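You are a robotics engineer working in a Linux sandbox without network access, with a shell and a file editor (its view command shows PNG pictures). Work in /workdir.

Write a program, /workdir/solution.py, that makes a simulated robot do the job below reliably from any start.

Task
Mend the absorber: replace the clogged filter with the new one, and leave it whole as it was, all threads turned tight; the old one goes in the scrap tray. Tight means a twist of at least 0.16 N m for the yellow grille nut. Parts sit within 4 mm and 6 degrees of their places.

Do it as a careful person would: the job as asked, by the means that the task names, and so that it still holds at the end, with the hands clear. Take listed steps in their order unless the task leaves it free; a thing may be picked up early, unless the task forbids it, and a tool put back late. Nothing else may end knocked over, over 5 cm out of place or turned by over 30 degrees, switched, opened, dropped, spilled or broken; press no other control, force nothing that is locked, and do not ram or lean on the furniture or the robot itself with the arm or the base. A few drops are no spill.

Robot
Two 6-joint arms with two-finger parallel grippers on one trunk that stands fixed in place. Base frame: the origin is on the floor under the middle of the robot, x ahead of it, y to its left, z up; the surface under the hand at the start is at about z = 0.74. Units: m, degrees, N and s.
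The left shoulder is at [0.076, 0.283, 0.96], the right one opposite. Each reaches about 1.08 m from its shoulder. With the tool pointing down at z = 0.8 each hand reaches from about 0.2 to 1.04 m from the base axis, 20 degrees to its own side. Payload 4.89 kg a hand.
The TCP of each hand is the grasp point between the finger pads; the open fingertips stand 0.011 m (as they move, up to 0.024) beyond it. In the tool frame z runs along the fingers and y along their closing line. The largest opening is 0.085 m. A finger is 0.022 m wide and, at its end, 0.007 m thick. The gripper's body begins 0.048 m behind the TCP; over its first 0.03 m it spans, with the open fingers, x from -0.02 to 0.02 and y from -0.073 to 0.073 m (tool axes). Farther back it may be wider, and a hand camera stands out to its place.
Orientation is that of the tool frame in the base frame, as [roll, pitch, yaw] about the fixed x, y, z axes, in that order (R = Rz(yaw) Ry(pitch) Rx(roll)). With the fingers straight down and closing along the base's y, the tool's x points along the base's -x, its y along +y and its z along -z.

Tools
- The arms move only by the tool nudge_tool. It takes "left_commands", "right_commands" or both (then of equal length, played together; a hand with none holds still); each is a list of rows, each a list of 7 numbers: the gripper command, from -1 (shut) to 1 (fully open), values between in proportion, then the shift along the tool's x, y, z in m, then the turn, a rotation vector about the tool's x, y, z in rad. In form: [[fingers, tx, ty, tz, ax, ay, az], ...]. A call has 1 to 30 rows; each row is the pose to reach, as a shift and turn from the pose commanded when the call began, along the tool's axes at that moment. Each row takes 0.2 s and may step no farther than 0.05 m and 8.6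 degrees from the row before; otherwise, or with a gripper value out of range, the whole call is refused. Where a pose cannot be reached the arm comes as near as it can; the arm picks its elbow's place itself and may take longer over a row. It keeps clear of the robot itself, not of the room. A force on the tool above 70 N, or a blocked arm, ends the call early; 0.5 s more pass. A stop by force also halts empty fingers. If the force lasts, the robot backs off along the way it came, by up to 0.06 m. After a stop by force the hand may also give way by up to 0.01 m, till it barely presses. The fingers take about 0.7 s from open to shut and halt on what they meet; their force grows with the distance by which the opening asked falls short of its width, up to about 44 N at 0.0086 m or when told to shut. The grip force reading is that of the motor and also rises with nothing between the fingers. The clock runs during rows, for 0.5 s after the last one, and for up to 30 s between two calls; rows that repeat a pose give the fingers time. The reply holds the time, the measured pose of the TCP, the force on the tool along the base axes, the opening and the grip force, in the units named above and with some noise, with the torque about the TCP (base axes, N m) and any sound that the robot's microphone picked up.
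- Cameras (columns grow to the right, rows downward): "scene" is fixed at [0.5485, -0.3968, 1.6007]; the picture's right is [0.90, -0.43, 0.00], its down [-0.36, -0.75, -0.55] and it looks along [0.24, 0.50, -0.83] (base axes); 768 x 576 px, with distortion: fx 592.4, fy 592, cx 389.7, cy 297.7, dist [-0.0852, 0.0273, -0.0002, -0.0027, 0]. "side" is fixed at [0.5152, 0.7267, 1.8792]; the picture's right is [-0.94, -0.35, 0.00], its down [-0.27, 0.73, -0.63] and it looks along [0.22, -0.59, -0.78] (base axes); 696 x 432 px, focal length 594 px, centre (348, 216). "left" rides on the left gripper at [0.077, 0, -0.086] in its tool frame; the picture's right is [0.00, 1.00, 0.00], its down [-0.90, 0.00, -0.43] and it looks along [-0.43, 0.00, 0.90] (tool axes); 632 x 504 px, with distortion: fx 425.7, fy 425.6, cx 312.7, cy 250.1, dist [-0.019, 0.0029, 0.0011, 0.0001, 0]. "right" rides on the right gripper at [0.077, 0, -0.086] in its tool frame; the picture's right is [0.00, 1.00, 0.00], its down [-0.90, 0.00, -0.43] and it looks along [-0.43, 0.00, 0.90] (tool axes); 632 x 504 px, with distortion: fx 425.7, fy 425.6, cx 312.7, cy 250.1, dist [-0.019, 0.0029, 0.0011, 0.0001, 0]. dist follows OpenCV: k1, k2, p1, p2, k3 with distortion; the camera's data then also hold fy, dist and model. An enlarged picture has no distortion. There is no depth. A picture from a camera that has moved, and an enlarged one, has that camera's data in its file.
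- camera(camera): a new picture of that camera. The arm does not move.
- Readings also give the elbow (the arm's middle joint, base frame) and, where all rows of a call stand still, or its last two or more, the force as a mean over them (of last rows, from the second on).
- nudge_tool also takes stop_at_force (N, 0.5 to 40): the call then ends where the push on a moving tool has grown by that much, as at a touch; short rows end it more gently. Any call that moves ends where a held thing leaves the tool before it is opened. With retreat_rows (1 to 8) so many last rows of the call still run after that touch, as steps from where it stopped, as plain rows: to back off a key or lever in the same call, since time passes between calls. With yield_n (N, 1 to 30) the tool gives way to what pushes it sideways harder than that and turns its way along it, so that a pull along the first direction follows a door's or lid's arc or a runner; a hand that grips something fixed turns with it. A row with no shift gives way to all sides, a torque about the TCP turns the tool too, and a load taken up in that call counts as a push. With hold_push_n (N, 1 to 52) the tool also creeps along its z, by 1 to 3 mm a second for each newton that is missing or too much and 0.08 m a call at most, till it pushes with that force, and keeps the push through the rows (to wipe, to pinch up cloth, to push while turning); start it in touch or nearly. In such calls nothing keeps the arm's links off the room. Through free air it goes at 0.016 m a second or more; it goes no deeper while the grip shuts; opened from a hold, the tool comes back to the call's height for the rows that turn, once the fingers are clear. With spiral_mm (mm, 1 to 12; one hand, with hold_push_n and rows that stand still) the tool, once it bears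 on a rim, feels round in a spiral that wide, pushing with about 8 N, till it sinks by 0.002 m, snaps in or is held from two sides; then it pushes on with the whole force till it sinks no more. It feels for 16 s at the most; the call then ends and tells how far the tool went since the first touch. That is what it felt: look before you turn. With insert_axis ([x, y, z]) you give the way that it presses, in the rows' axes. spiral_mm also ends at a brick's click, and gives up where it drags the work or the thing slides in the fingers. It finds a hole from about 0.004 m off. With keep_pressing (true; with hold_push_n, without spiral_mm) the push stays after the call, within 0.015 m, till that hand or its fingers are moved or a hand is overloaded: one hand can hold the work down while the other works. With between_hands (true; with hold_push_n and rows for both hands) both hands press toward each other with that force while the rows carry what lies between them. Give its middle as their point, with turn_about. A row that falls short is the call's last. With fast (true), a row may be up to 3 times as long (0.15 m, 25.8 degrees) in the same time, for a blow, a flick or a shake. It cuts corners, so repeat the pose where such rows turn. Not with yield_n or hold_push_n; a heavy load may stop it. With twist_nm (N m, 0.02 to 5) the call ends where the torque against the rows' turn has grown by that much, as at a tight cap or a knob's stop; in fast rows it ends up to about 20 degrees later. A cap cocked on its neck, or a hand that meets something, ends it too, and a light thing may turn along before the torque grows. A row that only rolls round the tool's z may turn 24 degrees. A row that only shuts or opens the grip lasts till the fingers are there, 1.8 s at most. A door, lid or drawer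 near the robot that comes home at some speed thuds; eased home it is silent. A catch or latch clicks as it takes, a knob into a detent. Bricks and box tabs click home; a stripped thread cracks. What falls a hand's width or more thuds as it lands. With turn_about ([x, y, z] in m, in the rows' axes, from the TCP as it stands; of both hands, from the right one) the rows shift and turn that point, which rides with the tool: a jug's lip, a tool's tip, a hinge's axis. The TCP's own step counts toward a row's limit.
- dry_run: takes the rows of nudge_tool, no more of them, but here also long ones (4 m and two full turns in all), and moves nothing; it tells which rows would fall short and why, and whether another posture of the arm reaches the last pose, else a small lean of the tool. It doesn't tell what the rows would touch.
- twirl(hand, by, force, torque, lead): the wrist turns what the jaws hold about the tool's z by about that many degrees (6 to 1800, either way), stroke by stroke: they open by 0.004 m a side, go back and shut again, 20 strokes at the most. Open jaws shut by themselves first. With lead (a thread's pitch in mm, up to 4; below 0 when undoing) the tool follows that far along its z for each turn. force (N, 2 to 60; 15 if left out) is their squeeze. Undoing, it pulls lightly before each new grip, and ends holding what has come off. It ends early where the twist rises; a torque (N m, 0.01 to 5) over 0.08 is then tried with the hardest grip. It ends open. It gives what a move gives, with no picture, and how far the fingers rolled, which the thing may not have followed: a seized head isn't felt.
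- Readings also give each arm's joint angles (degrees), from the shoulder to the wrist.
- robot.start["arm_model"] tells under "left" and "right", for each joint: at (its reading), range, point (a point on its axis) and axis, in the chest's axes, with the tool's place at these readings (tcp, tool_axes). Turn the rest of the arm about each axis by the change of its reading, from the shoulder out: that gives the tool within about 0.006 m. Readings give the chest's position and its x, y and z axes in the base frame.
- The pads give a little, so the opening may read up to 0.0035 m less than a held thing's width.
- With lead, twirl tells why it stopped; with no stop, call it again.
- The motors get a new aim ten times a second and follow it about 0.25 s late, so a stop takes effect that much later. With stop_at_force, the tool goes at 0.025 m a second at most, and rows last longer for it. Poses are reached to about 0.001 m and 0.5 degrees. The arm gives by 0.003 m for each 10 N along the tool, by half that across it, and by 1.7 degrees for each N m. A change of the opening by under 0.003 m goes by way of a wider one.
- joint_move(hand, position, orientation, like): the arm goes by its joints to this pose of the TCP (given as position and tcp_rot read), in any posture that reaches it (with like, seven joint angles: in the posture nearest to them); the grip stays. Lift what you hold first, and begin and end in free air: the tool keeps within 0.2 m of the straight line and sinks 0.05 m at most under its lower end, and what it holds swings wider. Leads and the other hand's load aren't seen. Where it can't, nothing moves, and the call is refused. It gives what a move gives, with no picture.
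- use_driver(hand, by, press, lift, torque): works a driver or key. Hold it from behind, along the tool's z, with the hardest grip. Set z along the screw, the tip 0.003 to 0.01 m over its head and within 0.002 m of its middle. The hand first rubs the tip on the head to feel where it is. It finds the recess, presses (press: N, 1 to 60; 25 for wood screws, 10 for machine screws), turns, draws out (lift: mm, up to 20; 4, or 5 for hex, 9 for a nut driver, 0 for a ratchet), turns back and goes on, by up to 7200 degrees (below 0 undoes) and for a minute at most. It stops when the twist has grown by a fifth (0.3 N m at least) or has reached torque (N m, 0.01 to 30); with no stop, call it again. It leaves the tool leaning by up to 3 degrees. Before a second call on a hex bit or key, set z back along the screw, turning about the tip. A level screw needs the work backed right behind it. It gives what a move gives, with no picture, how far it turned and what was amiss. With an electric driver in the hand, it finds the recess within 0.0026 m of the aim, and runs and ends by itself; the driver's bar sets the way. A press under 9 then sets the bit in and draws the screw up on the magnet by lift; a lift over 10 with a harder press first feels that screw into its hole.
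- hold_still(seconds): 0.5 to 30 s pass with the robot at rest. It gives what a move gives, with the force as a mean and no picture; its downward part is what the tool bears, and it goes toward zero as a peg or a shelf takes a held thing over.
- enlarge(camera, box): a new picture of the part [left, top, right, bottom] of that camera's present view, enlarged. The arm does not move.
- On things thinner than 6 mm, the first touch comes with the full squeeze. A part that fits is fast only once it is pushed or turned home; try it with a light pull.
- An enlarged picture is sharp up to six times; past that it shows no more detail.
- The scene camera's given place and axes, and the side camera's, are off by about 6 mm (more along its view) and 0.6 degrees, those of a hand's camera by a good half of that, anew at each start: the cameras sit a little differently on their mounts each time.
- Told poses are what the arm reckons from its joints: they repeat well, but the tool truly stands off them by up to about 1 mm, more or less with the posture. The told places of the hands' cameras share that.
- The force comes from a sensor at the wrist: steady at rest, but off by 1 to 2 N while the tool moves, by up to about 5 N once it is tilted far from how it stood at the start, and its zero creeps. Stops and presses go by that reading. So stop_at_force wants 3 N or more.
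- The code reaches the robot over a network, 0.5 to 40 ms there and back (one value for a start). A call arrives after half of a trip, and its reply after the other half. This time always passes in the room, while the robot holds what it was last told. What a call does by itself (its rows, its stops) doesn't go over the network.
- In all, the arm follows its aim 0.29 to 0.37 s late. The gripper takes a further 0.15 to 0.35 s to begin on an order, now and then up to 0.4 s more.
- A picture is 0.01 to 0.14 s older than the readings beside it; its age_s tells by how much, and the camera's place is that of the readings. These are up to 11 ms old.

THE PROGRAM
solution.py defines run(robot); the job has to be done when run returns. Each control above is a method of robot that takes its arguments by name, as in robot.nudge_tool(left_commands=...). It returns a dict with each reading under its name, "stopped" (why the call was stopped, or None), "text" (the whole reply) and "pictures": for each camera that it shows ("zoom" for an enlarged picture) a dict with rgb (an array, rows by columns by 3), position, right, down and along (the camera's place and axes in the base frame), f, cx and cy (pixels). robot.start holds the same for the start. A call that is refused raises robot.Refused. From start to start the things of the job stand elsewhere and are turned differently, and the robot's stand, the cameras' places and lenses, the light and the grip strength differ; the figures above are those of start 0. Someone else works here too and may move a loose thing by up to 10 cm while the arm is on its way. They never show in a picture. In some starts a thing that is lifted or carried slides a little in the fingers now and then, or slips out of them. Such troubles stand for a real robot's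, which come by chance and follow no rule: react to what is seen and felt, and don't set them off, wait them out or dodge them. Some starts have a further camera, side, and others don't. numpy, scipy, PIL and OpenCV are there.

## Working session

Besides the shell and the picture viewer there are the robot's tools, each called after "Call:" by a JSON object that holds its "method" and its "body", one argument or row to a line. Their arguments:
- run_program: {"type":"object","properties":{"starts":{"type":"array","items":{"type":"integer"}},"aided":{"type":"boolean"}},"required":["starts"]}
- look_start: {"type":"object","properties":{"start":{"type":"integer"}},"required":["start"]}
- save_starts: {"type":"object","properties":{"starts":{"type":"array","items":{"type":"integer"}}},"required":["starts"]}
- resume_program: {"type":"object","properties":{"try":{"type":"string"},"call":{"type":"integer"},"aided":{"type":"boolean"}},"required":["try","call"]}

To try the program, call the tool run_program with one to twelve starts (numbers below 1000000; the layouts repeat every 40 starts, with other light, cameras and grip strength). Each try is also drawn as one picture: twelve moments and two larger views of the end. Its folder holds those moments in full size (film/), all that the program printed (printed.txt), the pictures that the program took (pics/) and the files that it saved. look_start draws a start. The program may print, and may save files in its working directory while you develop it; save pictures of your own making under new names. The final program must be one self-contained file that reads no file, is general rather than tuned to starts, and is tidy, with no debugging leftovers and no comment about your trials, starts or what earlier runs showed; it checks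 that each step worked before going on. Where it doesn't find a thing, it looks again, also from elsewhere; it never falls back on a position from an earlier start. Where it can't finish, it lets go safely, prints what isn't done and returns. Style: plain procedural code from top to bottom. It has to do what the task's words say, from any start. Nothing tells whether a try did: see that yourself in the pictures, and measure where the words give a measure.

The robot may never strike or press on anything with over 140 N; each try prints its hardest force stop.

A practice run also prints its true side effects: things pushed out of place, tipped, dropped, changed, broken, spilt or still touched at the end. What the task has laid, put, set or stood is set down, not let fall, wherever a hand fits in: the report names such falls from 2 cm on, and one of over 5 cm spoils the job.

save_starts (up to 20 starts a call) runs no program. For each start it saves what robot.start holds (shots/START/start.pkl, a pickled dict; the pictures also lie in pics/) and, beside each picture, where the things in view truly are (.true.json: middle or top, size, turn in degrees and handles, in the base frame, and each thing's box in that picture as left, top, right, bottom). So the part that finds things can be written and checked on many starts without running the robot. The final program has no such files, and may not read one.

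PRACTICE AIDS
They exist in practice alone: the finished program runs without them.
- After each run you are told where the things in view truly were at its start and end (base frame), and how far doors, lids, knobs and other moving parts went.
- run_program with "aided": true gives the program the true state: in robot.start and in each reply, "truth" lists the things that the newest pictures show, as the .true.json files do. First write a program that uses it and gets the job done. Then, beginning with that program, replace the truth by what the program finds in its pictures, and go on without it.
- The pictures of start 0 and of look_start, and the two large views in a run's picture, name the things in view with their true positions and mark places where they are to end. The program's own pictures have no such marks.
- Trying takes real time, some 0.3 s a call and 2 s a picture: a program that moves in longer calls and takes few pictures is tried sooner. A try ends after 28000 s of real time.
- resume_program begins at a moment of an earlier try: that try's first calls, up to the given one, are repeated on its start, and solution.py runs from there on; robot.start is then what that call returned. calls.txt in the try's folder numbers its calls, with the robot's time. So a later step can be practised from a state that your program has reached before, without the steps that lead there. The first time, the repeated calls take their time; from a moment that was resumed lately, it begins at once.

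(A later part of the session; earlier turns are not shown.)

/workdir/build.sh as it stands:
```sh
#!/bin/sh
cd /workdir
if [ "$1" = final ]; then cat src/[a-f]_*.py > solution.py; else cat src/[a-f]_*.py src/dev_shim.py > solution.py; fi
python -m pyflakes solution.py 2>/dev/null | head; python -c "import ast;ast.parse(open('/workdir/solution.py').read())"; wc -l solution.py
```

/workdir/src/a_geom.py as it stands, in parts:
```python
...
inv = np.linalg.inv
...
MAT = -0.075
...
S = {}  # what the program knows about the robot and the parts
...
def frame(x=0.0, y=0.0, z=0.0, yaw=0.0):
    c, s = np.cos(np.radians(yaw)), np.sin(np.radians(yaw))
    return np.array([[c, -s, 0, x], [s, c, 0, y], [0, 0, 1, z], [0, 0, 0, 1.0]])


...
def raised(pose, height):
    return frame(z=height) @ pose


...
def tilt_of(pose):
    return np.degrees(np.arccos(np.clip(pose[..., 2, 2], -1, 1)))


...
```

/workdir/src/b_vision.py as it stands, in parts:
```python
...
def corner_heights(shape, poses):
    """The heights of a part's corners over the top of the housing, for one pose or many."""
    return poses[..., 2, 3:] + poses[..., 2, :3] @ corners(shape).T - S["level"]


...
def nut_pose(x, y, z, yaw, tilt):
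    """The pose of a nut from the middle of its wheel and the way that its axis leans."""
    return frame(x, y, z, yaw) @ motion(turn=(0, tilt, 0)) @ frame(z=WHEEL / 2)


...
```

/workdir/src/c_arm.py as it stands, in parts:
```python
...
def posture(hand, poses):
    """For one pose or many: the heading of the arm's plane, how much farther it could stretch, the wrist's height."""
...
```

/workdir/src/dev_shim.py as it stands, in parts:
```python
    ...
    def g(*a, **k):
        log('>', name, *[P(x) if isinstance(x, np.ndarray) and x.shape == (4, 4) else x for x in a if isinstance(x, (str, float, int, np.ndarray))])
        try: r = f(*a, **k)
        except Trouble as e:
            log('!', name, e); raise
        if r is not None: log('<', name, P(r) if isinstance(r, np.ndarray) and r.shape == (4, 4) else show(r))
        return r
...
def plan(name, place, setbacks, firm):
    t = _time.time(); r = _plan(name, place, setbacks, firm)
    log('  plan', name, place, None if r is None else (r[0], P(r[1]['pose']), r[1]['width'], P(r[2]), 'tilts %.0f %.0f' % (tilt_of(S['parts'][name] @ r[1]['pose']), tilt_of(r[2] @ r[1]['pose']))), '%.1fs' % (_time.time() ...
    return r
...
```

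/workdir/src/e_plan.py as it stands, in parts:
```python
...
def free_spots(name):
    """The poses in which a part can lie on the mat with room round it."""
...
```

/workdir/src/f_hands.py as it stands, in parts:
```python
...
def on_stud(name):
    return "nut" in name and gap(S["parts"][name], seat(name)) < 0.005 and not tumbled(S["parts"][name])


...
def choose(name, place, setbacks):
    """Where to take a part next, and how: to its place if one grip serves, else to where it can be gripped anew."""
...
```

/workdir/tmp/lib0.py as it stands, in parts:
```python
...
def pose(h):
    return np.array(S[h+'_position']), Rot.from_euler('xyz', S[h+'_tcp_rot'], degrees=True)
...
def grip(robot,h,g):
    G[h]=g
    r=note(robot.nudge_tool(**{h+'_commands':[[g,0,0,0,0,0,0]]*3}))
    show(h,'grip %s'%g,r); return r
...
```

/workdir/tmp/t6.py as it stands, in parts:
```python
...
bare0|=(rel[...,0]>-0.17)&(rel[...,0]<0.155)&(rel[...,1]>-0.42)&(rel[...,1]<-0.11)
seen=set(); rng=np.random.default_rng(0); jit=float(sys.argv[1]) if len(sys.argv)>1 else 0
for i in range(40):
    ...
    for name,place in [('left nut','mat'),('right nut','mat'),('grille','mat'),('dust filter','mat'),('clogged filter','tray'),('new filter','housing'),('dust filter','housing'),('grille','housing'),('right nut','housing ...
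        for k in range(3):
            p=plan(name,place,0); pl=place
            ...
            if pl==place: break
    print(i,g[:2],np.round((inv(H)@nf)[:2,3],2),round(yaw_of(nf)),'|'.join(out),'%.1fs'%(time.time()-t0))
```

```bash
cd /workdir && python - <<'EOF'
s=open('tmp/t6.py').read()
a=s.index("        for k in range(3):"); b=s.index("    print(i,g[:2]")
new='''        if TUMBLE and 'nut' in name and place=='housing':
            sp=free_spots(name); sp=sp[np.maximum(posture('left',frame(z=.03)@sp)[1],posture('right',frame(z=.03)@sp)[1])>0.01]; tl=rng.choice([40,90,180]); c=sp[rng.integers(len(sp))]
            q=nut_pose(*c[:3,3],rng.uniform(0,360),tl); S['parts'][name]=raised(q,MAT-corner_heights(name,q).min()); out.append('TUMBLE %d at %.2f %.2f'%(tl,*(inv(H)@c)[:2,3]))
        for k in range(6):
            if on_stud(name) and place=='mat': pl=place; hand,grip,pose=plan(name,place,0,True)
            else:
                try: pl,hand,grip,pose=choose(name,place,0)
                except Trouble: out.append(name+' NONE'); break
            t1=tilt_of(S['parts'][name]@grip['pose']); S['parts'][name]=pose; r=inv(H)@pose
            if (grip['cost']>0 or hand=='right' or pl!=place or (i==0)) and (not TUMBLE or 'nut' in name): out.append('%s>%s %s t%d/%d c%.1f'%(name[:5],pl[:3],hand[0],t1,tilt_of(pose@grip['pose']),grip['cost'])+(' (%.2f %.2f)'%(*r[:2,3],) if pl not in('housing','tray') else ''))
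            if pl==place: break
'''
s=s[:a]+new+s[b:]
s=s.replace("seen=set();","TUMBLE=len(sys.argv)>2; seen=set();")
open('tmp/t6.py','w').write(s)
EOF
(python tmp/t6.py > tmp/o1.txt 2>&1 &  python tmp/t6.py 0 T > tmp/o2.txt 2>&1; wait); cut -c1-230 tmp/o1.txt; cut -c1-330 tmp/o2.txt
```

```text
0 [0.82, 0.12] [ 0.09 -0.2 ] 0 left >mat l t0/0 c0.0 (-0.13 0.04)|right>mat l t0/0 c0.0 (-0.13 -0.04)|grill>mat l t0/0 c0.0 (0.04 0.28)|dust >mat l t0/0 c0.0 (-0.10 0.35)|clogg>tra l t0/0 c0.0|new f>hou r t4/4 c1.2|dust >hou l t0/
1 [0.82, 0.07] [ 0.09 -0.2 ] 0 clogg>tra r t0/0 c0.0|new f>hou r t0/0 c0.0 2.6s
2 [0.82, 0.07] [ 0.1  -0.17] 2 clogg>tra r t0/0 c0.0|new f>hou r t0/0 c0.8 2.6s
3 [0.87, 0.02] [ 0.08 -0.19] 0 right>mat r t0/0 c0.0 (-0.13 -0.04)|clogg>tra r t4/4 c0.5|new f>hou r t4/4 c0.5|right>hou r t0/0 c0.0 2.5s
4 [0.82, 0.17] [ 0.1  -0.29] 5 new f>hou r t15/15 c1.5 2.6s
6 [0.82, 0.17] [ 0.07 -0.24] 87 new f>hou r t15/15 c1.5 2.6s
7 [0.87, 0.12] [ 0.08 -0.2 ] 0 clogg>tra l t4/4 c0.5|new f>hou r t15/15 c2.2 2.5s
9 [0.82, 0.12] [ 0.07 -0.18] 5 new f>hou r t4/4 c1.2 2.6s
11 [0.87, 0.22] [ 0.08 -0.2 ] 0 new f>hou l t15/15 c1.5 2.5s
12 [0.87, 0.12] [ 0.07 -0.27] -3 clogg>tra l t4/4 c0.5|new f>hou r t15/15 c2.2 2.7s
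13 [0.82, 0.07] [ 0.08 -0.23] -70 clogg>tra r t0/0 c0.0|new f>hou r t0/0 c0.0 2.7s
14 [0.82, 0.22] [ 0.07 -0.22] -80 new f>hou l t4/4 c1.2 2.7s
17 [0.92, 0.22] [ 0.08 -0.27] 18 new f>mat l t29/29 c10.5 (-0.10 0.16) 3.1s
18 [0.82, 0.22] [ 0.09 -0.2 ] 0 new f>hou l t4/4 c0.5 2.7s
19 [0.82, 0.07] [ 0.08 -0.22] -82 clogg>tra r t0/0 c0.0|new f>hou r t0/0 c0.0 2.7s
20 [0.92, 0.22] [ 0.08 -0.2 ] 0 new f>mat l t24/24 c3.2 (-0.10 0.16) 3.1s
24 [0.82, 0.12] [ 0.08 -0.21] 5 new f>hou r t4/4 c1.2 2.7s
25 [0.87, 0.17] [ 0.08 -0.2 ] 0 new f>mat l t15/15 c3.0 (-0.10 0.16) 3.2s
26 [0.82, 0.12] [ 0.11 -0.28] 89 new f>hou r t4/4 c1.2 2.8s
27 [0.82, 0.12] [ 0.08 -0.25] -63 new f>hou r t4/4 c1.2 2.7s
29 [0.87, 0.07] [ 0.08 -0.22] 83 right>mat r t0/0 c0.0 (-0.13 -0.04)|clogg>tra r t9/9 c1.0|new f>hou r t9/9 c1.0|right>hou r t0/0 c0.0 2.5s
31 [0.87, 0.12] [ 0.07 -0.28] -90 clogg>tra l t4/4 c0.5|new f>hou r t15/15 c2.2 2.7s
32 [0.87, 0.07] [ 0.08 -0.23] 79 right>mat r t0/0 c0.0 (-0.13 -0.04)|clogg>tra r t9/9 c1.0|new f>hou r t9/9 c1.0|right>hou r t0/0 c0.0 2.5s
36 [0.87, 0.22] [ 0.09 -0.18] 0 new f>hou l t15/15 c1.5 2.7s
38 [0.82, 0.02] [ 0.08 -0.26] -1 clogg>tra r t0/0 c0.0|new f>hou r t0/0 c0.0 2.6s
39 [0.82, 0.12] [ 0.11 -0.28] -84 new f>hou r t4/4 c0.5 2.6s
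0 [0.82, 0.12] [ 0.09 -0.2 ] 0 left >mat l t0/0 c0.0 (-0.13 0.04)|right>mat l t0/0 c0.0 (-0.13 -0.04)|TUMBLE 180 at 0.06 -0.36|right>rim r t54/35 c5.5 (-0.13 -0.10)|right>mat r t54/34 c1.7 (-0.13 -0.04)|right>hou l t0/0 c0.0|TUMBLE 40 at -0.11 0.32|left >mat l t39/0 c1.0 (-0.13 0.04)|left >hou l t0/0 c0.0 5.2s
1 [0.82, 0.07] [ 0.09 -0.2 ] 0 TUMBLE 40 at 0.07 0.27|right>mat l t14/24 c1.5 (-0.13 -0.04)|TUMBLE 90 at 0.01 0.27|left >mat l t49/39 c1.8 (-0.13 0.04) 5.3s
2 [0.82, 0.07] [ 0.1  -0.17] 2 TUMBLE 90 at -0.08 0.20|right>mat l t44/45 c1.9 (-0.13 -0.04)|TUMBLE 40 at 0.07 0.27|left >mat l t14/24 c1.5 (-0.13 0.04) 4.5s
3 [0.87, 0.02] [ 0.08 -0.19] 0 right>mat r t0/0 c0.0 (-0.13 -0.04)|TUMBLE 90 at -0.12 0.27|right>mat l t44/45 c1.9 (-0.13 -0.04)|right>hou r t0/0 c0.0|TUMBLE 180 at -0.08 0.17|left >rim l t54/35 c5.5 (-0.13 0.10)|left >mat l t54/34 c1.7 (-0.13 0.04) 4.3s
4 [0.82, 0.17] [ 0.1  -0.29] 5 TUMBLE 40 at -0.11 0.15|right>mat l t39/0 c1.0 (-0.13 -0.04)|TUMBLE 40 at 0.05 -0.21|left >mat l t39/0 c1.0 (-0.13 0.04) 5.1s
6 [0.82, 0.17] [ 0.07 -0.24] 87 TUMBLE 90 at -0.12 0.38|right>mat l t54/34 c1.7 (-0.13 -0.04)|TUMBLE 40 at 0.08 0.30|left >mat l t39/0 c1.0 (-0.13 0.04) 5.4s
7 [0.87, 0.12] [ 0.08 -0.2 ] 0 TUMBLE 40 at 0.00 0.14|right>mat l t39/0 c1.0 (-0.13 -0.04)|TUMBLE 90 at 0.10 0.29|left >rim l t0/0 c2.8 (-0.13 0.04)|left >mat l t54/34 c1.7 (-0.13 0.04) 4.4s
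9 [0.82, 0.12] [ 0.07 -0.18] 5 TUMBLE 90 at 0.12 -0.38|right>mat r t44/45 c1.9 (-0.13 -0.04)|TUMBLE 180 at 0.12 -0.31|left >rim r t54/35 c5.5 (-0.13 0.10)|left >mat l t54/34 c1.7 (-0.13 0.04) 4.2s
11 [0.87, 0.22] [ 0.08 -0.2 ] 0 TUMBLE 180 at 0.01 0.23|right>rim l t54/35 c5.5 (-0.13 -0.10)|right>mat r t54/34 c1.7 (-0.13 -0.04)|TUMBLE 180 at -0.13 0.29|left >rim l t54/35 c5.5 (-0.13 0.10)|left >mat l t54/34 c1.7 (-0.13 0.04) 4.9s
12 [0.87, 0.12] [ 0.07 -0.27] -3 TUMBLE 90 at 0.07 0.30|right>rim l t5/5 c1.7 (-0.14 -0.07)|right>mat l t54/34 c1.7 (-0.13 -0.04)|TUMBLE 40 at -0.01 0.24|left >mat l t39/0 c1.0 (-0.13 0.04) 5.9s
13 [0.82, 0.07] [ 0.08 -0.23] -70 TUMBLE 180 at -0.04 0.15|right>rim l t54/35 c5.5 (-0.13 -0.10)|right>mat r t54/34 c1.7 (-0.13 -0.04)|TUMBLE 180 at -0.01 0.27|left >rim l t54/35 c5.5 (-0.13 0.10)|left >mat l t54/34 c1.7 (-0.13 0.04) 5.3s
14 [0.82, 0.22] [ 0.07 -0.22] -80 TUMBLE 180 at -0.07 0.36|right>rim l t54/35 c5.5 (-0.13 -0.10)|right>mat l t54/34 c1.7 (-0.13 -0.04)|TUMBLE 40 at -0.10 0.28|left >mat l t39/0 c1.0 (-0.13 0.04) 5.4s
17 [0.92, 0.22] [ 0.08 -0.27] 18 TUMBLE 40 at -0.07 0.17|right>mat l t34/4 c1.1 (-0.13 -0.04)|TUMBLE 90 at -0.04 0.24|left >mat l t54/34 c1.7 (-0.13 0.04) 5.0s
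18 [0.82, 0.22] [ 0.09 -0.2 ] 0 TUMBLE 180 at -0.10 0.32|right>rim l t54/35 c5.5 (-0.13 -0.10)|right>mat l t54/34 c1.7 (-0.13 -0.04)|TUMBLE 180 at 0.10 -0.33|left >rim r t54/35 c5.5 (-0.13 0.10)|left >mat l t54/34 c1.7 (-0.13 0.04) 5.2s
19 [0.82, 0.07] [ 0.08 -0.22] -82 TUMBLE 180 at 0.05 0.35|right>rim l t54/35 c5.5 (-0.13 -0.10)|right>mat r t54/34 c1.7 (-0.13 -0.04)|TUMBLE 180 at -0.08 0.29|left >rim l t54/35 c5.5 (-0.13 0.10)|left >mat l t54/34 c1.7 (-0.13 0.04) 5.2s
20 [0.92, 0.22] [ 0.08 -0.2 ] 0 TUMBLE 90 at -0.07 0.18|right>mat l t54/34 c1.7 (-0.13 -0.04)|TUMBLE 180 at -0.07 0.15|left >rim l t54/35 c5.5 (-0.13 0.10)|left >mat l t54/34 c1.7 (-0.13 0.04) 5.1s
24 [0.82, 0.12] [ 0.08 -0.21] 5 TUMBLE 180 at 0.05 0.38|right>rim l t54/35 c5.5 (-0.13 -0.10)|right>mat r t54/34 c1.7 (-0.13 -0.04)|TUMBLE 180 at -0.13 0.14|left >rim l t54/35 c5.5 (-0.13 0.10)|left >mat l t54/34 c1.7 (-0.13 0.04) 5.4s
25 [0.87, 0.17] [ 0.08 -0.2 ] 0 TUMBLE 40 at -0.11 0.14|right>mat l t39/0 c1.0 (-0.13 -0.04)|TUMBLE 90 at 0.00 0.27|left >rim l t14/14 c1.5 (-0.13 0.04)|left >mat l t54/34 c1.7 (-0.13 0.04) 5.6s
26 [0.82, 0.12] [ 0.11 -0.28] 89 TUMBLE 90 at 0.04 0.27|right>rim l t14/14 c1.5 (-0.13 -0.04)|right>mat l t54/34 c1.7 (-0.13 -0.04)|TUMBLE 40 at 0.11 0.38|left >mat l t39/0 c1.0 (-0.13 0.04) 6.4s
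27 [0.82, 0.12] [ 0.08 -0.25] -63 TUMBLE 180 at 0.04 0.21|right>rim l t54/35 c5.5 (-0.13 -0.10)|right>mat r t54/34 c1.7 (-0.13 -0.04)|TUMBLE 90 at 0.05 -0.24|left >mat l t34/55 c4.1 (-0.13 0.04) 4.5s
29 [0.87, 0.07] [ 0.08 -0.22] 83 right>mat r t0/0 c0.0 (-0.13 -0.04)|TUMBLE 180 at -0.04 0.26|right>rim l t54/35 c5.5 (-0.13 -0.10)|right>mat r t54/34 c1.7 (-0.13 -0.04)|right>hou r t0/0 c0.0|TUMBLE 90 at -0.12 0.06|left >rim l t40/40 c5.6 (-0.13 0.10)|left >mat l t54/34 c1.7 (-0.13 0.04) 4.6s
31 [0.87, 0.12] [ 0.07 -0.28] -90 TUMBLE 40 at -0.04 0.26|right>mat l t39/0 c1.0 (-0.13 -0.04)|TUMBLE 180 at -0.12 0.26|left >rim l t54/35 c5.5 (-0.13 0.10)|left >mat l t54/34 c1.7 (-0.13 0.04) 5.6s
32 [0.87, 0.07] [ 0.08 -0.23] 79 right>mat r t0/0 c0.0 (-0.13 -0.04)|TUMBLE 40 at 0.00 0.26|right>mat l t39/0 c1.0 (-0.13 -0.04)|right>hou r t0/0 c0.0|TUMBLE 180 at -0.01 -0.14|left >rim r t50/40 c5.6 (-0.13 0.10)|left >mat l t54/34 c1.7 (-0.13 0.04) 4.1s
36 [0.87, 0.22] [ 0.09 -0.18] 0 TUMBLE 180 at -0.13 0.14|right>rim l t54/35 c5.5 (-0.13 -0.10)|right>mat r t54/34 c1.7 (-0.13 -0.04)|TUMBLE 40 at 0.06 0.27|left >mat l t4/34 c1.7 (-0.13 0.04) 4.7s
38 [0.82, 0.02] [ 0.08 -0.26] -1 TUMBLE 90 at 0.07 0.27|right>rim l t14/14 c1.5 (-0.13 -0.04)|right>mat l t54/34 c1.7 (-0.13 -0.04)|TUMBLE 90 at -0.07 0.30|left >mat l t54/34 c1.7 (-0.13 0.04) 4.6s
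39 [0.82, 0.12] [ 0.11 -0.28] -84 TUMBLE 40 at 0.08 0.23|right>mat l t39/0 c1.0 (-0.13 -0.04)|TUMBLE 180 at 0.06 -0.34|left >rim r t54/35 c5.5 (-0.13 0.10)|left >mat l t54/34 c1.7 (-0.13 0.04) 6.2s
```

```bash
cd /workdir && ./build.sh && echo 'DROPS = {"left nut":0.95,"right nut":0.95,"grille":0.1,"dust filter":0.15,"new filter":0.15,"clogged filter":0.15}' >> solution.py && cat tmp/dr.sh
```

```text
1557 solution.py
#!/bin/sh
# dr.sh GLOB : drops and recoveries
for d in runs/$1; do echo "== $d"; grep -E '^DROP|^< seek|^  likeliest|^! (pick|put|set_aside|unscrew|screw_on|start_thread|locate|let_go)|^real|Traceback' $d/log.txt | grep -v 'has slipped' | sed -e 's/  likeliest [a-z]* *[a-z]* \([12]\) .*worth \([0-9.]*\) .*/L\1:\2/' -e 's/ yaw [-0-9.]* lean [-0-9.]* [-0-9.]*//' -e 's/^< seek [a-z ]*\[[^]]*\]/=>/' -e 's/ yaw [-0-9.]* tilt/ t/g' | tr '\n' ' ' | sed 's/DROP/\nDROP/g' | cut -c1-${2:-400}; echo; done
```

Call:
{"method": "run_program", "body": {
  "starts": [41,46,51,60,65,78,57,43,69,72,76,47],
  "aided": true
}}

```text
start 41: the program ran to its end; ended at 1359 s after 591 calls; force stops 0; side effects: none; picture: runs/023_start41/film.png
truly, at the start (base frame, m): new filter middle [0.905, -0.125, 0.761], turned -90.0 degrees; white dust filter middle [0.82, 0.07, 0.817], turned -90.0 degrees; blue grille middle [0.82, 0.07, 0.837], turned -90.0 degrees; yellow grille nut middle [0.82, 0.143, 0.839], turned -90.0 degrees; yellow grille nut middle [0.82, -0.003, 0.839], turned -90.0 degrees; scrap tray top [0.738, -0.2, 0.756], turned -90.0 degrees; scrap tray middle [0.738, -0.2, 0.763], turned -90.0 degrees; absorber housing middle [0.82, 0.07, 0.795], turned -90.0 degrees
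truly, at the end (base frame, m): new filter middle [0.822, 0.069, 0.799], turned -90.0 degrees; white dust filter middle [0.822, 0.068, 0.817], turned -90.0 degrees; blue grille middle [0.821, 0.069, 0.837], turned -90.0 degrees; yellow grille nut middle [0.821, 0.142, 0.839], turned -130.0 degrees; yellow grille nut middle [0.821, -0.004, 0.839], turned -61.0 degrees; clogged filter middle [0.738, -0.2, 0.765], turned -90.0 degrees; scrap tray top [0.738, -0.2, 0.756], turned -90.0 degrees; teal t-shirt middle [0.729, 0.685, 0.778], its own corners (two of the hem, then the upper outer ends) [[0.738, 0.807, 0.746], [0.719, 0.658, 0.745], [0.786, 0.679, 0.745], [0.753, 0.723, 0.75]], the middle of its top edge [0.755, 0.727, 0.77], 18% lying open; laundry basket middle [0.725, 0.69, 0.78], turned -90.0 degrees
Starting over with the left nut: the left nut has slipped out of the fingers.
Starting over with the right nut: the right nut has slipped out of the fingers.
Starting over with the grille: the grille has slipped out of the fingers.
Starting over with the grille: the grille has slipped out of the fingers.
Starting over with the right nut: the right nut has slipped out of the fingers.
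Starting over with the left nut: the left nut has slipped out of the fingers.
Starting over with the left nut: the left nut has slid in the fingers.
The filter is changed, the absorber is whole and both nuts are tight.

start 46: the program ran to its end; ended at 1205 s after 545 calls; force stops 0; side effects: none; picture: runs/023_start46/film.png
truly, at the start (base frame, m): new filter middle [0.89, -0.072, 0.761], turned 177.0 degrees; white dust filter middle [0.82, 0.17, 0.817], turned -90.0 degrees; blue grille middle [0.82, 0.17, 0.837], turned -90.0 degrees; yellow grille nut middle [0.82, 0.243, 0.839], turned -90.0 degrees; yellow grille nut middle [0.82, 0.097, 0.839], turned -90.0 degrees; scrap tray top [0.738, -0.1, 0.756], turned -90.0 degrees; scrap tray middle [0.738, -0.1, 0.763], turned -90.0 degrees; absorber housing middle [0.82, 0.17, 0.795], turned -90.0 degrees
truly, at the end (base frame, m): new filter middle [0.821, 0.17, 0.799], turned 90.0 degrees; white dust filter middle [0.82, 0.17, 0.817], turned -90.0 degrees; blue grille middle [0.82, 0.169, 0.837], turned -90.0 degrees; yellow grille nut middle [0.82, 0.242, 0.839], turned -11.0 degrees; yellow grille nut middle [0.82, 0.096, 0.839], turned 168.0 degrees; clogged filter middle [0.738, -0.1, 0.765], turned -90.0 degrees; scrap tray top [0.738, -0.1, 0.756], turned -90.0 degrees
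Starting over with the left nut: the left nut has slipped out of the fingers.
Starting over with the left nut: the left nut has slipped out of the fingers.
Starting over with the left nut: the fingers shut to 0.0000 m, which is not the left nut.
Starting over with the left nut: the left nut has slipped out of the fingers.
Starting over with the right nut: the right nut has slipped out of the fingers.
Starting over with the right nut: the right nut has slipped out of the fingers.
Starting over with the right nut: the right nut has slipped out of the fingers.
Starting over with the right nut: the right nut has slid in the fingers.
Starting over with the left nut: the left nut has slipped out of the fingers.
The filter is changed, the absorber is whole and both nuts are tight.

start 51: the program ran to its end; ended at 1392 s after 593 calls; force stops 0; side effects: none; picture: runs/023_start51/film.png
truly, at the start (base frame, m): new filter middle [0.955, 0.025, 0.761], turned -90.0 degrees; white dust filter middle [0.87, 0.22, 0.817], turned -90.0 degrees; blue grille middle [0.87, 0.22, 0.837], turned -90.0 degrees; yellow grille nut middle [0.87, 0.293, 0.839], turned -90.0 degrees; yellow grille nut middle [0.87, 0.147, 0.839], turned -90.0 degrees; scrap tray top [0.788, -0.05, 0.756], turned -90.0 degrees; scrap tray middle [0.788, -0.05, 0.763], turned -90.0 degrees; absorber housing middle [0.87, 0.22, 0.795], turned -90.0 degrees
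truly, at the end (base frame, m): new filter middle [0.871, 0.219, 0.799], turned -90.0 degrees; white dust filter middle [0.87, 0.219, 0.817], turned -90.0 degrees; blue grille middle [0.87, 0.22, 0.837], turned -90.0 degrees; yellow grille nut middle [0.871, 0.292, 0.839], turned 91.0 degrees; yellow grille nut middle [0.871, 0.146, 0.839], turned -129.0 degrees; clogged filter middle [0.789, -0.049, 0.765], turned -90.0 degrees; scrap tray top [0.788, -0.05, 0.756], turned -90.0 degrees
Starting over with the left nut: the left nut has slipped out of the fingers.
Starting over with the left nut: the fingers shut to 0.0000 m, which is not the left nut.
Starting over with the right nut: the right nut has slipped out of the fingers.
Starting over with the new filter: the new filter has slipped out of the fingers.
Starting over with the right nut: the right nut has slipped out of the fingers.
Starting over with the right nut: the fingers shut to 0.0136 m, which is not the right nut.
Starting over with the right nut: the picture does not show how the right nut lies in the fingers.
The filter is changed, the absorber is whole and both nuts are tight.

start 60: the program ran to its end; ended at 2268 s after 698 calls; force stops 0; side effects: absorber nut1 on the floor; picture: runs/023_start60/film.png
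truly, at the start (base frame, m): new filter middle [1.005, 0.025, 0.761], turned -90.0 degrees; white dust filter middle [0.92, 0.22, 0.817], turned -90.0 degrees; blue grille middle [0.92, 0.22, 0.837], turned -90.0 degrees; yellow grille nut middle [0.92, 0.293, 0.839], turned -90.0 degrees; yellow grille nut middle [0.92, 0.147, 0.839], turned -90.0 degrees; scrap tray top [0.838, -0.05, 0.756], turned -90.0 degrees; absorber housing middle [0.92, 0.22, 0.795], turned -90.0 degrees; absorber work board middle [0.91, 0.22, 0.75], turned -90.0 degrees
truly, at the end (base frame, m): new filter middle [1.006, 0.024, 0.761], turned -90.0 degrees; white dust filter middle [0.922, 0.218, 0.817], turned -90.0 degrees; blue grille middle [0.922, 0.218, 0.837], turned -90.0 degrees; yellow grille nut middle [0.789, 0.26, 0.76], turned 59.0 degrees; yellow grille nut middle [0.512, -0.356, 0.008], turned -54.0 degrees; scrap tray top [0.839, -0.05, 0.756], turned -90.0 degrees
Starting over with the right nut: the right nut has slipped out of the fingers.
Starting over with the right nut: the fingers met something on their way to the right nut.
Starting over with the right nut: the fingers met something on their way to the right nut.
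Starting over with the right nut: the fingers met something on their way to the right nut.
Starting over with the right nut: the fingers met something on their way to the right nut.
Starting over with the right nut: the fingers met something on their way to the right nut.
Starting over with the right nut: the fingers met something on their way to the right nut.
Starting over with the right nut: the fingers met something on their way to the right nut.
Starting over with the right nut: the fingers met something on their way to the right nut.
Starting over with the right nut: the right nut did not come up with the fingers.
Starting over with the right nut: the fingers shut to 0.0000 m, which is not the right nut.
Starting over with the right nut: the right nut is not to be seen.
Starting over with the right nut: the right nut is not to be seen.
Starting over with the right nut: the fingers shut to 0.0000 m, which is not the right nut.
Starting over with the right nut: the fingers shut to 0.0000 m, which is not the right nut.
Starting over with the right nut: the right nut is not to be seen.
Starting over with the right nut: the right nut is not to be seen.
Starting over with the right nut: the right nut is not to be seen.
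Stopped: the right nut is not to be seen.
Not done: right nut to the mat, grille to the mat, dust filter to the mat, clogged filter to the tray, new filter to the housing, dust filter to the housing, grille to the housing, right nut to the housing, left nut to the housing

start 65: the program ran to its end; ended at 1204 s after 532 calls; force stops 0; side effects: none; picture: runs/023_start65/film.png
truly, at the start (base frame, m): new filter middle [0.955, -0.025, 0.761], turned -90.0 degrees; white dust filter middle [0.87, 0.17, 0.817], turned -90.0 degrees; blue grille middle [0.87, 0.17, 0.837], turned -90.0 degrees; yellow grille nut middle [0.87, 0.243, 0.839], turned -90.0 degrees; yellow grille nut middle [0.87, 0.097, 0.839], turned -90.0 degrees; scrap tray top [0.788, -0.1, 0.756], turned -90.0 degrees; absorber housing middle [0.87, 0.17, 0.795], turned -90.0 degrees; absorber work board middle [0.86, 0.17, 0.75], turned -90.0 degrees; scrap tray middle [0.788, -0.1, 0.763], turned -90.0 degrees
truly, at the end (base frame, m): new filter middle [0.871, 0.169, 0.799], turned -90.0 degrees; white dust filter middle [0.871, 0.17, 0.817], turned -90.0 degrees; blue grille middle [0.87, 0.17, 0.837], turned -90.0 degrees; yellow grille nut middle [0.871, 0.243, 0.839], turned 178.0 degrees; yellow grille nut middle [0.87, 0.097, 0.839], turned 115.0 degrees; clogged filter middle [0.786, -0.1, 0.765], turned -90.0 degrees; scrap tray top [0.788, -0.1, 0.756], turned -90.0 degrees
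Starting over with the left nut: the left nut has slipped out of the fingers.
Starting over with the right nut: the right nut has slipped out of the fingers.
Starting over with the grille: the grille has slipped out of the fingers.
Starting over with the dust filter: the dust filter has slipped out of the fingers.
Starting over with the right nut: the right nut has slipped out of the fingers.
Starting over with the left nut: the left nut has slipped out of the fingers.
The filter is changed, the absorber is whole and both nuts are tight.

start 78: the program ran to its end; ended at 1347 s after 588 calls; force stops 0; side effects: none; picture: runs/023_start78/film.png
truly, at the start (base frame, m): new filter middle [0.902, -0.242, 0.761], turned 89.0 degrees; white dust filter middle [0.82, 0.02, 0.817], turned -90.0 degrees; blue grille middle [0.82, 0.02, 0.837], turned -90.0 degrees; yellow grille nut middle [0.82, 0.093, 0.839], turned -90.0 degrees; yellow grille nut middle [0.82, -0.053, 0.839], turned -90.0 degrees; scrap tray top [0.738, -0.25, 0.756], turned -90.0 degrees; scrap tray middle [0.738, -0.25, 0.763], turned -90.0 degrees; absorber housing middle [0.82, 0.02, 0.795], turned -90.0 degrees; absorber work board middle [0.81, 0.02, 0.75], turned -90.0 degrees
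truly, at the end (base frame, m): new filter middle [0.82, 0.019, 0.799], turned 90.0 degrees; white dust filter middle [0.82, 0.019, 0.817], turned -90.0 degrees; blue grille middle [0.82, 0.02, 0.837], turned -90.0 degrees; yellow grille nut middle [0.82, 0.092, 0.839], turned 73.0 degrees; yellow grille nut middle [0.82, -0.054, 0.839], turned -148.0 degrees; clogged filter middle [0.738, -0.251, 0.765], turned -90.0 degrees; scrap tray top [0.738, -0.25, 0.756], turned -90.0 degrees; teal t-shirt middle [0.729, 0.635, 0.778], its own corners (two of the hem, then the upper outer ends) [[0.738, 0.757, 0.746], [0.719, 0.608, 0.745], [0.786, 0.629, 0.745], [0.753, 0.673, 0.75]], the middle of its top edge [0.755, 0.677, 0.77], 18% lying open; laundry basket middle [0.725, 0.64, 0.78], turned -90.0 degrees; scrap tray middle [0.738, -0.25, 0.763], turned -90.0 degrees
Starting over with the left nut: the left nut has slipped out of the fingers.
Starting over with the right nut: the right nut has slipped out of the fingers.
Starting over with the right nut: the right nut is no longer where it was seen.
Starting over with the dust filter: the dust filter has slipped out of the fingers.
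Starting over with the right nut: the right nut has slipped out of the fingers.
Starting over with the right nut: the fingers shut to 0.0000 m, which is not the right nut.
Starting over with the left nut: the left nut has slipped out of the fingers.
The filter is changed, the absorber is whole and both nuts are tight.

start 57: the program ran to its end; ended at 1346 s after 589 calls; force stops 0; side effects: none; picture: runs/023_start57/film.png
truly, at the start (base frame, m): new filter middle [1.004, -0.05, 0.761], turned 108.0 degrees; white dust filter middle [0.92, 0.22, 0.817], turned -90.0 degrees; blue grille middle [0.92, 0.22, 0.837], turned -90.0 degrees; yellow grille nut middle [0.92, 0.293, 0.839], turned -90.0 degrees; yellow grille nut middle [0.92, 0.147, 0.839], turned -90.0 degrees; scrap tray top [0.838, -0.05, 0.756], turned -90.0 degrees; scrap tray middle [0.838, -0.05, 0.763], turned -90.0 degrees
truly, at the end (base frame, m): new filter middle [0.921, 0.219, 0.799], turned 90.0 degrees; white dust filter middle [0.921, 0.218, 0.817], turned -90.0 degrees; blue grille middle [0.921, 0.219, 0.837], turned -90.0 degrees; yellow grille nut middle [0.92, 0.292, 0.839], turned -2.0 degrees; yellow grille nut middle [0.92, 0.146, 0.839], turned 86.0 degrees; clogged filter middle [0.839, -0.051, 0.765], turned -90.0 degrees; scrap tray top [0.838, -0.05, 0.756], turned -90.0 degrees
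Starting over with the left nut: the left nut has slipped out of the fingers.
Starting over with the right nut: the right nut has slipped out of the fingers.
Starting over with the dust filter: the dust filter has slipped out of the fingers.
Starting over with the right nut: the right nut has slipped out of the fingers.
Starting over with the left nut: the left nut has slipped out of the fingers.
Starting over with the left nut: the left nut has slipped out of the fingers.
Starting over with the left nut: the left nut has slipped out of the fingers.
The filter is changed, the absorber is whole and both nuts are tight.

start 43: the program ran to its end; ended at 1256 s after 556 calls; force stops 0; side effects: none; picture: runs/023_start43/film.png
truly, at the start (base frame, m): new filter middle [0.955, -0.175, 0.761], turned -90.0 degrees; white dust filter middle [0.87, 0.02, 0.817], turned -90.0 degrees; blue grille middle [0.87, 0.02, 0.837], turned -90.0 degrees; yellow grille nut middle [0.87, 0.093, 0.839], turned -90.0 degrees; yellow grille nut middle [0.87, -0.053, 0.839], turned -90.0 degrees; scrap tray top [0.788, -0.25, 0.756], turned -90.0 degrees; scrap tray middle [0.788, -0.25, 0.763], turned -90.0 degrees
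truly, at the end (base frame, m): new filter middle [0.87, 0.019, 0.799], turned -90.0 degrees; white dust filter middle [0.87, 0.019, 0.817], turned -90.0 degrees; blue grille middle [0.87, 0.02, 0.837], turned -90.0 degrees; yellow grille nut middle [0.87, 0.092, 0.839], turned 15.0 degrees; yellow grille nut middle [0.87, -0.054, 0.839], turned 41.0 degrees; clogged filter middle [0.789, -0.25, 0.765], turned -90.0 degrees; scrap tray top [0.788, -0.25, 0.756], turned -90.0 degrees; teal t-shirt middle [0.779, 0.636, 0.778], its own corners (two of the hem, then the upper outer ends) [[0.787, 0.757, 0.746], [0.768, 0.609, 0.745], [0.836, 0.63, 0.745], [0.803, 0.673, 0.75]], the middle of its top edge [0.805, 0.678, 0.77], 18% lying open; laundry basket middle [0.775, 0.64, 0.78], turned -90.0 degrees
Starting over with the left nut: the left nut has slipped out of the fingers.
Starting over with the right nut: the right nut has slipped out of the fingers.
Starting over with the dust filter: the dust filter has slipped out of the fingers.
Starting over with the right nut: the right nut has slipped out of the fingers.
Starting over with the left nut: the left nut has slipped out of the fingers.
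The filter is changed, the absorber is whole and both nuts are tight.

start 69: the program ran to its end; ended at 1140 s after 521 calls; force stops 0; side effects: none; picture: runs/023_start69/film.png
truly, at the start (base frame, m): new filter middle [0.948, -0.146, 0.761], turned -7.0 degrees; white dust filter middle [0.87, 0.07, 0.817], turned -90.0 degrees; blue grille middle [0.87, 0.07, 0.837], turned -90.0 degrees; yellow grille nut middle [0.87, 0.143, 0.839], turned -90.0 degrees; yellow grille nut middle [0.87, -0.003, 0.839], turned -90.0 degrees; scrap tray top [0.788, -0.2, 0.756], turned -90.0 degrees; absorber housing middle [0.87, 0.07, 0.795], turned -90.0 degrees; absorber work board middle [0.86, 0.07, 0.75], turned -90.0 degrees; scrap tray middle [0.788, -0.2, 0.763], turned -90.0 degrees
truly, at the end (base frame, m): new filter middle [0.871, 0.07, 0.799], turned -90.0 degrees; white dust filter middle [0.871, 0.069, 0.817], turned -90.0 degrees; blue grille middle [0.87, 0.07, 0.837], turned -90.0 degrees; yellow grille nut middle [0.871, 0.142, 0.839], turned 120.0 degrees; yellow grille nut middle [0.87, -0.004, 0.839], turned 76.0 degrees; clogged filter middle [0.787, -0.2, 0.765], turned -90.0 degrees; scrap tray top [0.788, -0.2, 0.756], turned -90.0 degrees
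Starting over with the left nut: the left nut has slipped out of the fingers.
Starting over with the right nut: the right nut has slipped out of the fingers.
Starting over with the grille: the fingers shut to 0.0000 m, which is not the grille.
Starting over with the grille: the grille has slipped out of the fingers.
Starting over with the left nut: the left nut has slipped out of the fingers.
The filter is changed, the absorber is whole and both nuts are tight.

start 72: the program ran to its end; ended at 1231 s after 542 calls; force stops 0; side effects: none; picture: runs/023_start72/film.png
truly, at the start (base frame, m): new filter middle [0.949, -0.159, 0.761], turned -11.0 degrees; white dust filter middle [0.87, 0.07, 0.817], turned -90.0 degrees; blue grille middle [0.87, 0.07, 0.837], turned -90.0 degrees; yellow grille nut middle [0.87, 0.143, 0.839], turned -90.0 degrees; yellow grille nut middle [0.87, -0.003, 0.839], turned -90.0 degrees; scrap tray top [0.788, -0.2, 0.756], turned -90.0 degrees; scrap tray middle [0.788, -0.2, 0.763], turned -90.0 degrees
truly, at the end (base frame, m): new filter middle [0.871, 0.07, 0.799], turned -90.0 degrees; white dust filter middle [0.87, 0.069, 0.817], turned -90.0 degrees; blue grille middle [0.87, 0.07, 0.837], turned -90.0 degrees; yellow grille nut middle [0.871, 0.142, 0.839], turned 55.0 degrees; yellow grille nut middle [0.87, -0.004, 0.839], turned -48.0 degrees; clogged filter middle [0.788, -0.201, 0.765], turned -90.0 degrees; scrap tray top [0.788, -0.2, 0.756], turned -90.0 degrees
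Starting over with the left nut: the left nut has slipped out of the fingers.
Starting over with the right nut: the right nut has slipped out of the fingers.
Starting over with the clogged filter: the clogged filter has slipped out of the fingers.
Starting over with the right nut: the right nut has slipped out of the fingers.
Starting over with the left nut: the left nut has slipped out of the fingers.
The filter is changed, the absorber is whole and both nuts are tight.

start 76: the program ran to its end; ended at 1165 s after 522 calls; force stops 0; side effects: none; picture: runs/023_start76/film.png
truly, at the start (base frame, m): new filter middle [0.957, 0.04, 0.761], turned -90.0 degrees; white dust filter middle [0.87, 0.22, 0.817], turned -90.0 degrees; blue grille middle [0.87, 0.22, 0.837], turned -90.0 degrees; yellow grille nut middle [0.87, 0.293, 0.839], turned -90.0 degrees; yellow grille nut middle [0.87, 0.147, 0.839], turned -90.0 degrees; scrap tray top [0.788, -0.05, 0.756], turned -90.0 degrees; scrap tray middle [0.788, -0.05, 0.763], turned -90.0 degrees
truly, at the end (base frame, m): new filter middle [0.871, 0.219, 0.799], turned -90.0 degrees; white dust filter middle [0.87, 0.218, 0.817], turned -90.0 degrees; blue grille middle [0.87, 0.218, 0.837], turned -90.0 degrees; yellow grille nut middle [0.87, 0.292, 0.839], turned 94.0 degrees; yellow grille nut middle [0.87, 0.146, 0.839], turned -98.0 degrees; clogged filter middle [0.788, -0.051, 0.765], turned -90.0 degrees; scrap tray top [0.788, -0.05, 0.756], turned -90.0 degrees
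Starting over with the left nut: the left nut has slipped out of the fingers.
Starting over with the right nut: the right nut has slipped out of the fingers.
Starting over with the right nut: the fingers shut to 0.0137 m, which is not the right nut.
Starting over with the right nut: the fingers shut to 0.0137 m, which is not the right nut.
Starting over with the right nut: the fingers shut to 0.0207 m, which is not the right nut.
Starting over with the right nut: the right nut is no longer where it was seen.
Starting over with the right nut: the fingers shut to 0.0000 m, which is not the right nut.
Starting over with the left nut: the left nut has slipped out of the fingers.
The filter is changed, the absorber is whole and both nuts are tight.

start 47: the program ran to its end; ended at 1509 s after 567 calls; force stops 0; side effects: none; picture: runs/023_start47/film.png
truly, at the start (base frame, m): new filter middle [0.955, -0.075, 0.761], turned -90.0 degrees; white dust filter middle [0.87, 0.12, 0.817], turned -90.0 degrees; blue grille middle [0.87, 0.12, 0.837], turned -90.0 degrees; yellow grille nut middle [0.87, 0.193, 0.839], turned -90.0 degrees; yellow grille nut middle [0.87, 0.047, 0.839], turned -90.0 degrees; scrap tray top [0.788, -0.15, 0.756], turned -90.0 degrees; absorber housing middle [0.87, 0.12, 0.795], turned -90.0 degrees; absorber work board middle [0.86, 0.12, 0.75], turned -90.0 degrees; scrap tray middle [0.788, -0.15, 0.763], turned -90.0 degrees
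truly, at the end (base frame, m): new filter middle [0.871, 0.119, 0.799], turned -90.0 degrees; white dust filter middle [0.87, 0.119, 0.817], turned -90.0 degrees; blue grille middle [0.87, 0.12, 0.837], turned -90.0 degrees; yellow grille nut middle [0.77, 0.166, 0.766], turned 31.0 degrees; yellow grille nut middle [0.87, 0.046, 0.839], turned 105.0 degrees; clogged filter middle [0.788, -0.15, 0.765], turned -90.0 degrees; scrap tray top [0.788, -0.15, 0.756], turned -90.0 degrees
Starting over with the left nut: the left nut has slipped out of the fingers.
Starting over with the right nut: the right nut has slipped out of the fingers.
Starting over with the dust filter: the fingers met something on their way to the dust filter.
Starting over with the right nut: the right nut has slipped out of the fingers.
Starting over with the right nut: the fingers shut to 0.0000 m, which is not the right nut.
Starting over with the left nut: the left nut has slipped out of the fingers.
Starting over with the left nut: neither hand can grip the left nut where it lies.
Starting over with the left nut: neither hand can grip the left nut where it lies.
Starting over with the left nut: neither hand can grip the left nut where it lies.
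Starting over with the left nut: neither hand can grip the left nut where it lies.
Starting over with the left nut: neither hand can grip the left nut where it lies.
Starting over with the left nut: neither hand can grip the left nut where it lies.
Starting over with the left nut: neither hand can grip the left nut where it lies.
Starting over with the left nut: neither hand can grip the left nut where it lies.
Starting over with the left nut: neither hand can grip the left nut where it lies.
Starting over with the left nut: neither hand can grip the left nut where it lies.
Starting over with the left nut: neither hand can grip the left nut where it lies.
Starting over with the left nut: neither hand can grip the left nut where it lies.
Starting over with the left nut: neither hand can grip the left nut where it lies.
Starting over with the left nut: neither hand can grip the left nut where it lies.
Starting over with the left nut: neither hand can grip the left nut where it lies.
Starting over with the left nut: neither hand can grip the left nut where it lies.
Starting over with the left nut: neither hand can grip the left nut where it lies.
Stopped: neither hand can grip the left nut where it lies.
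Not done: left nut to the housing
```

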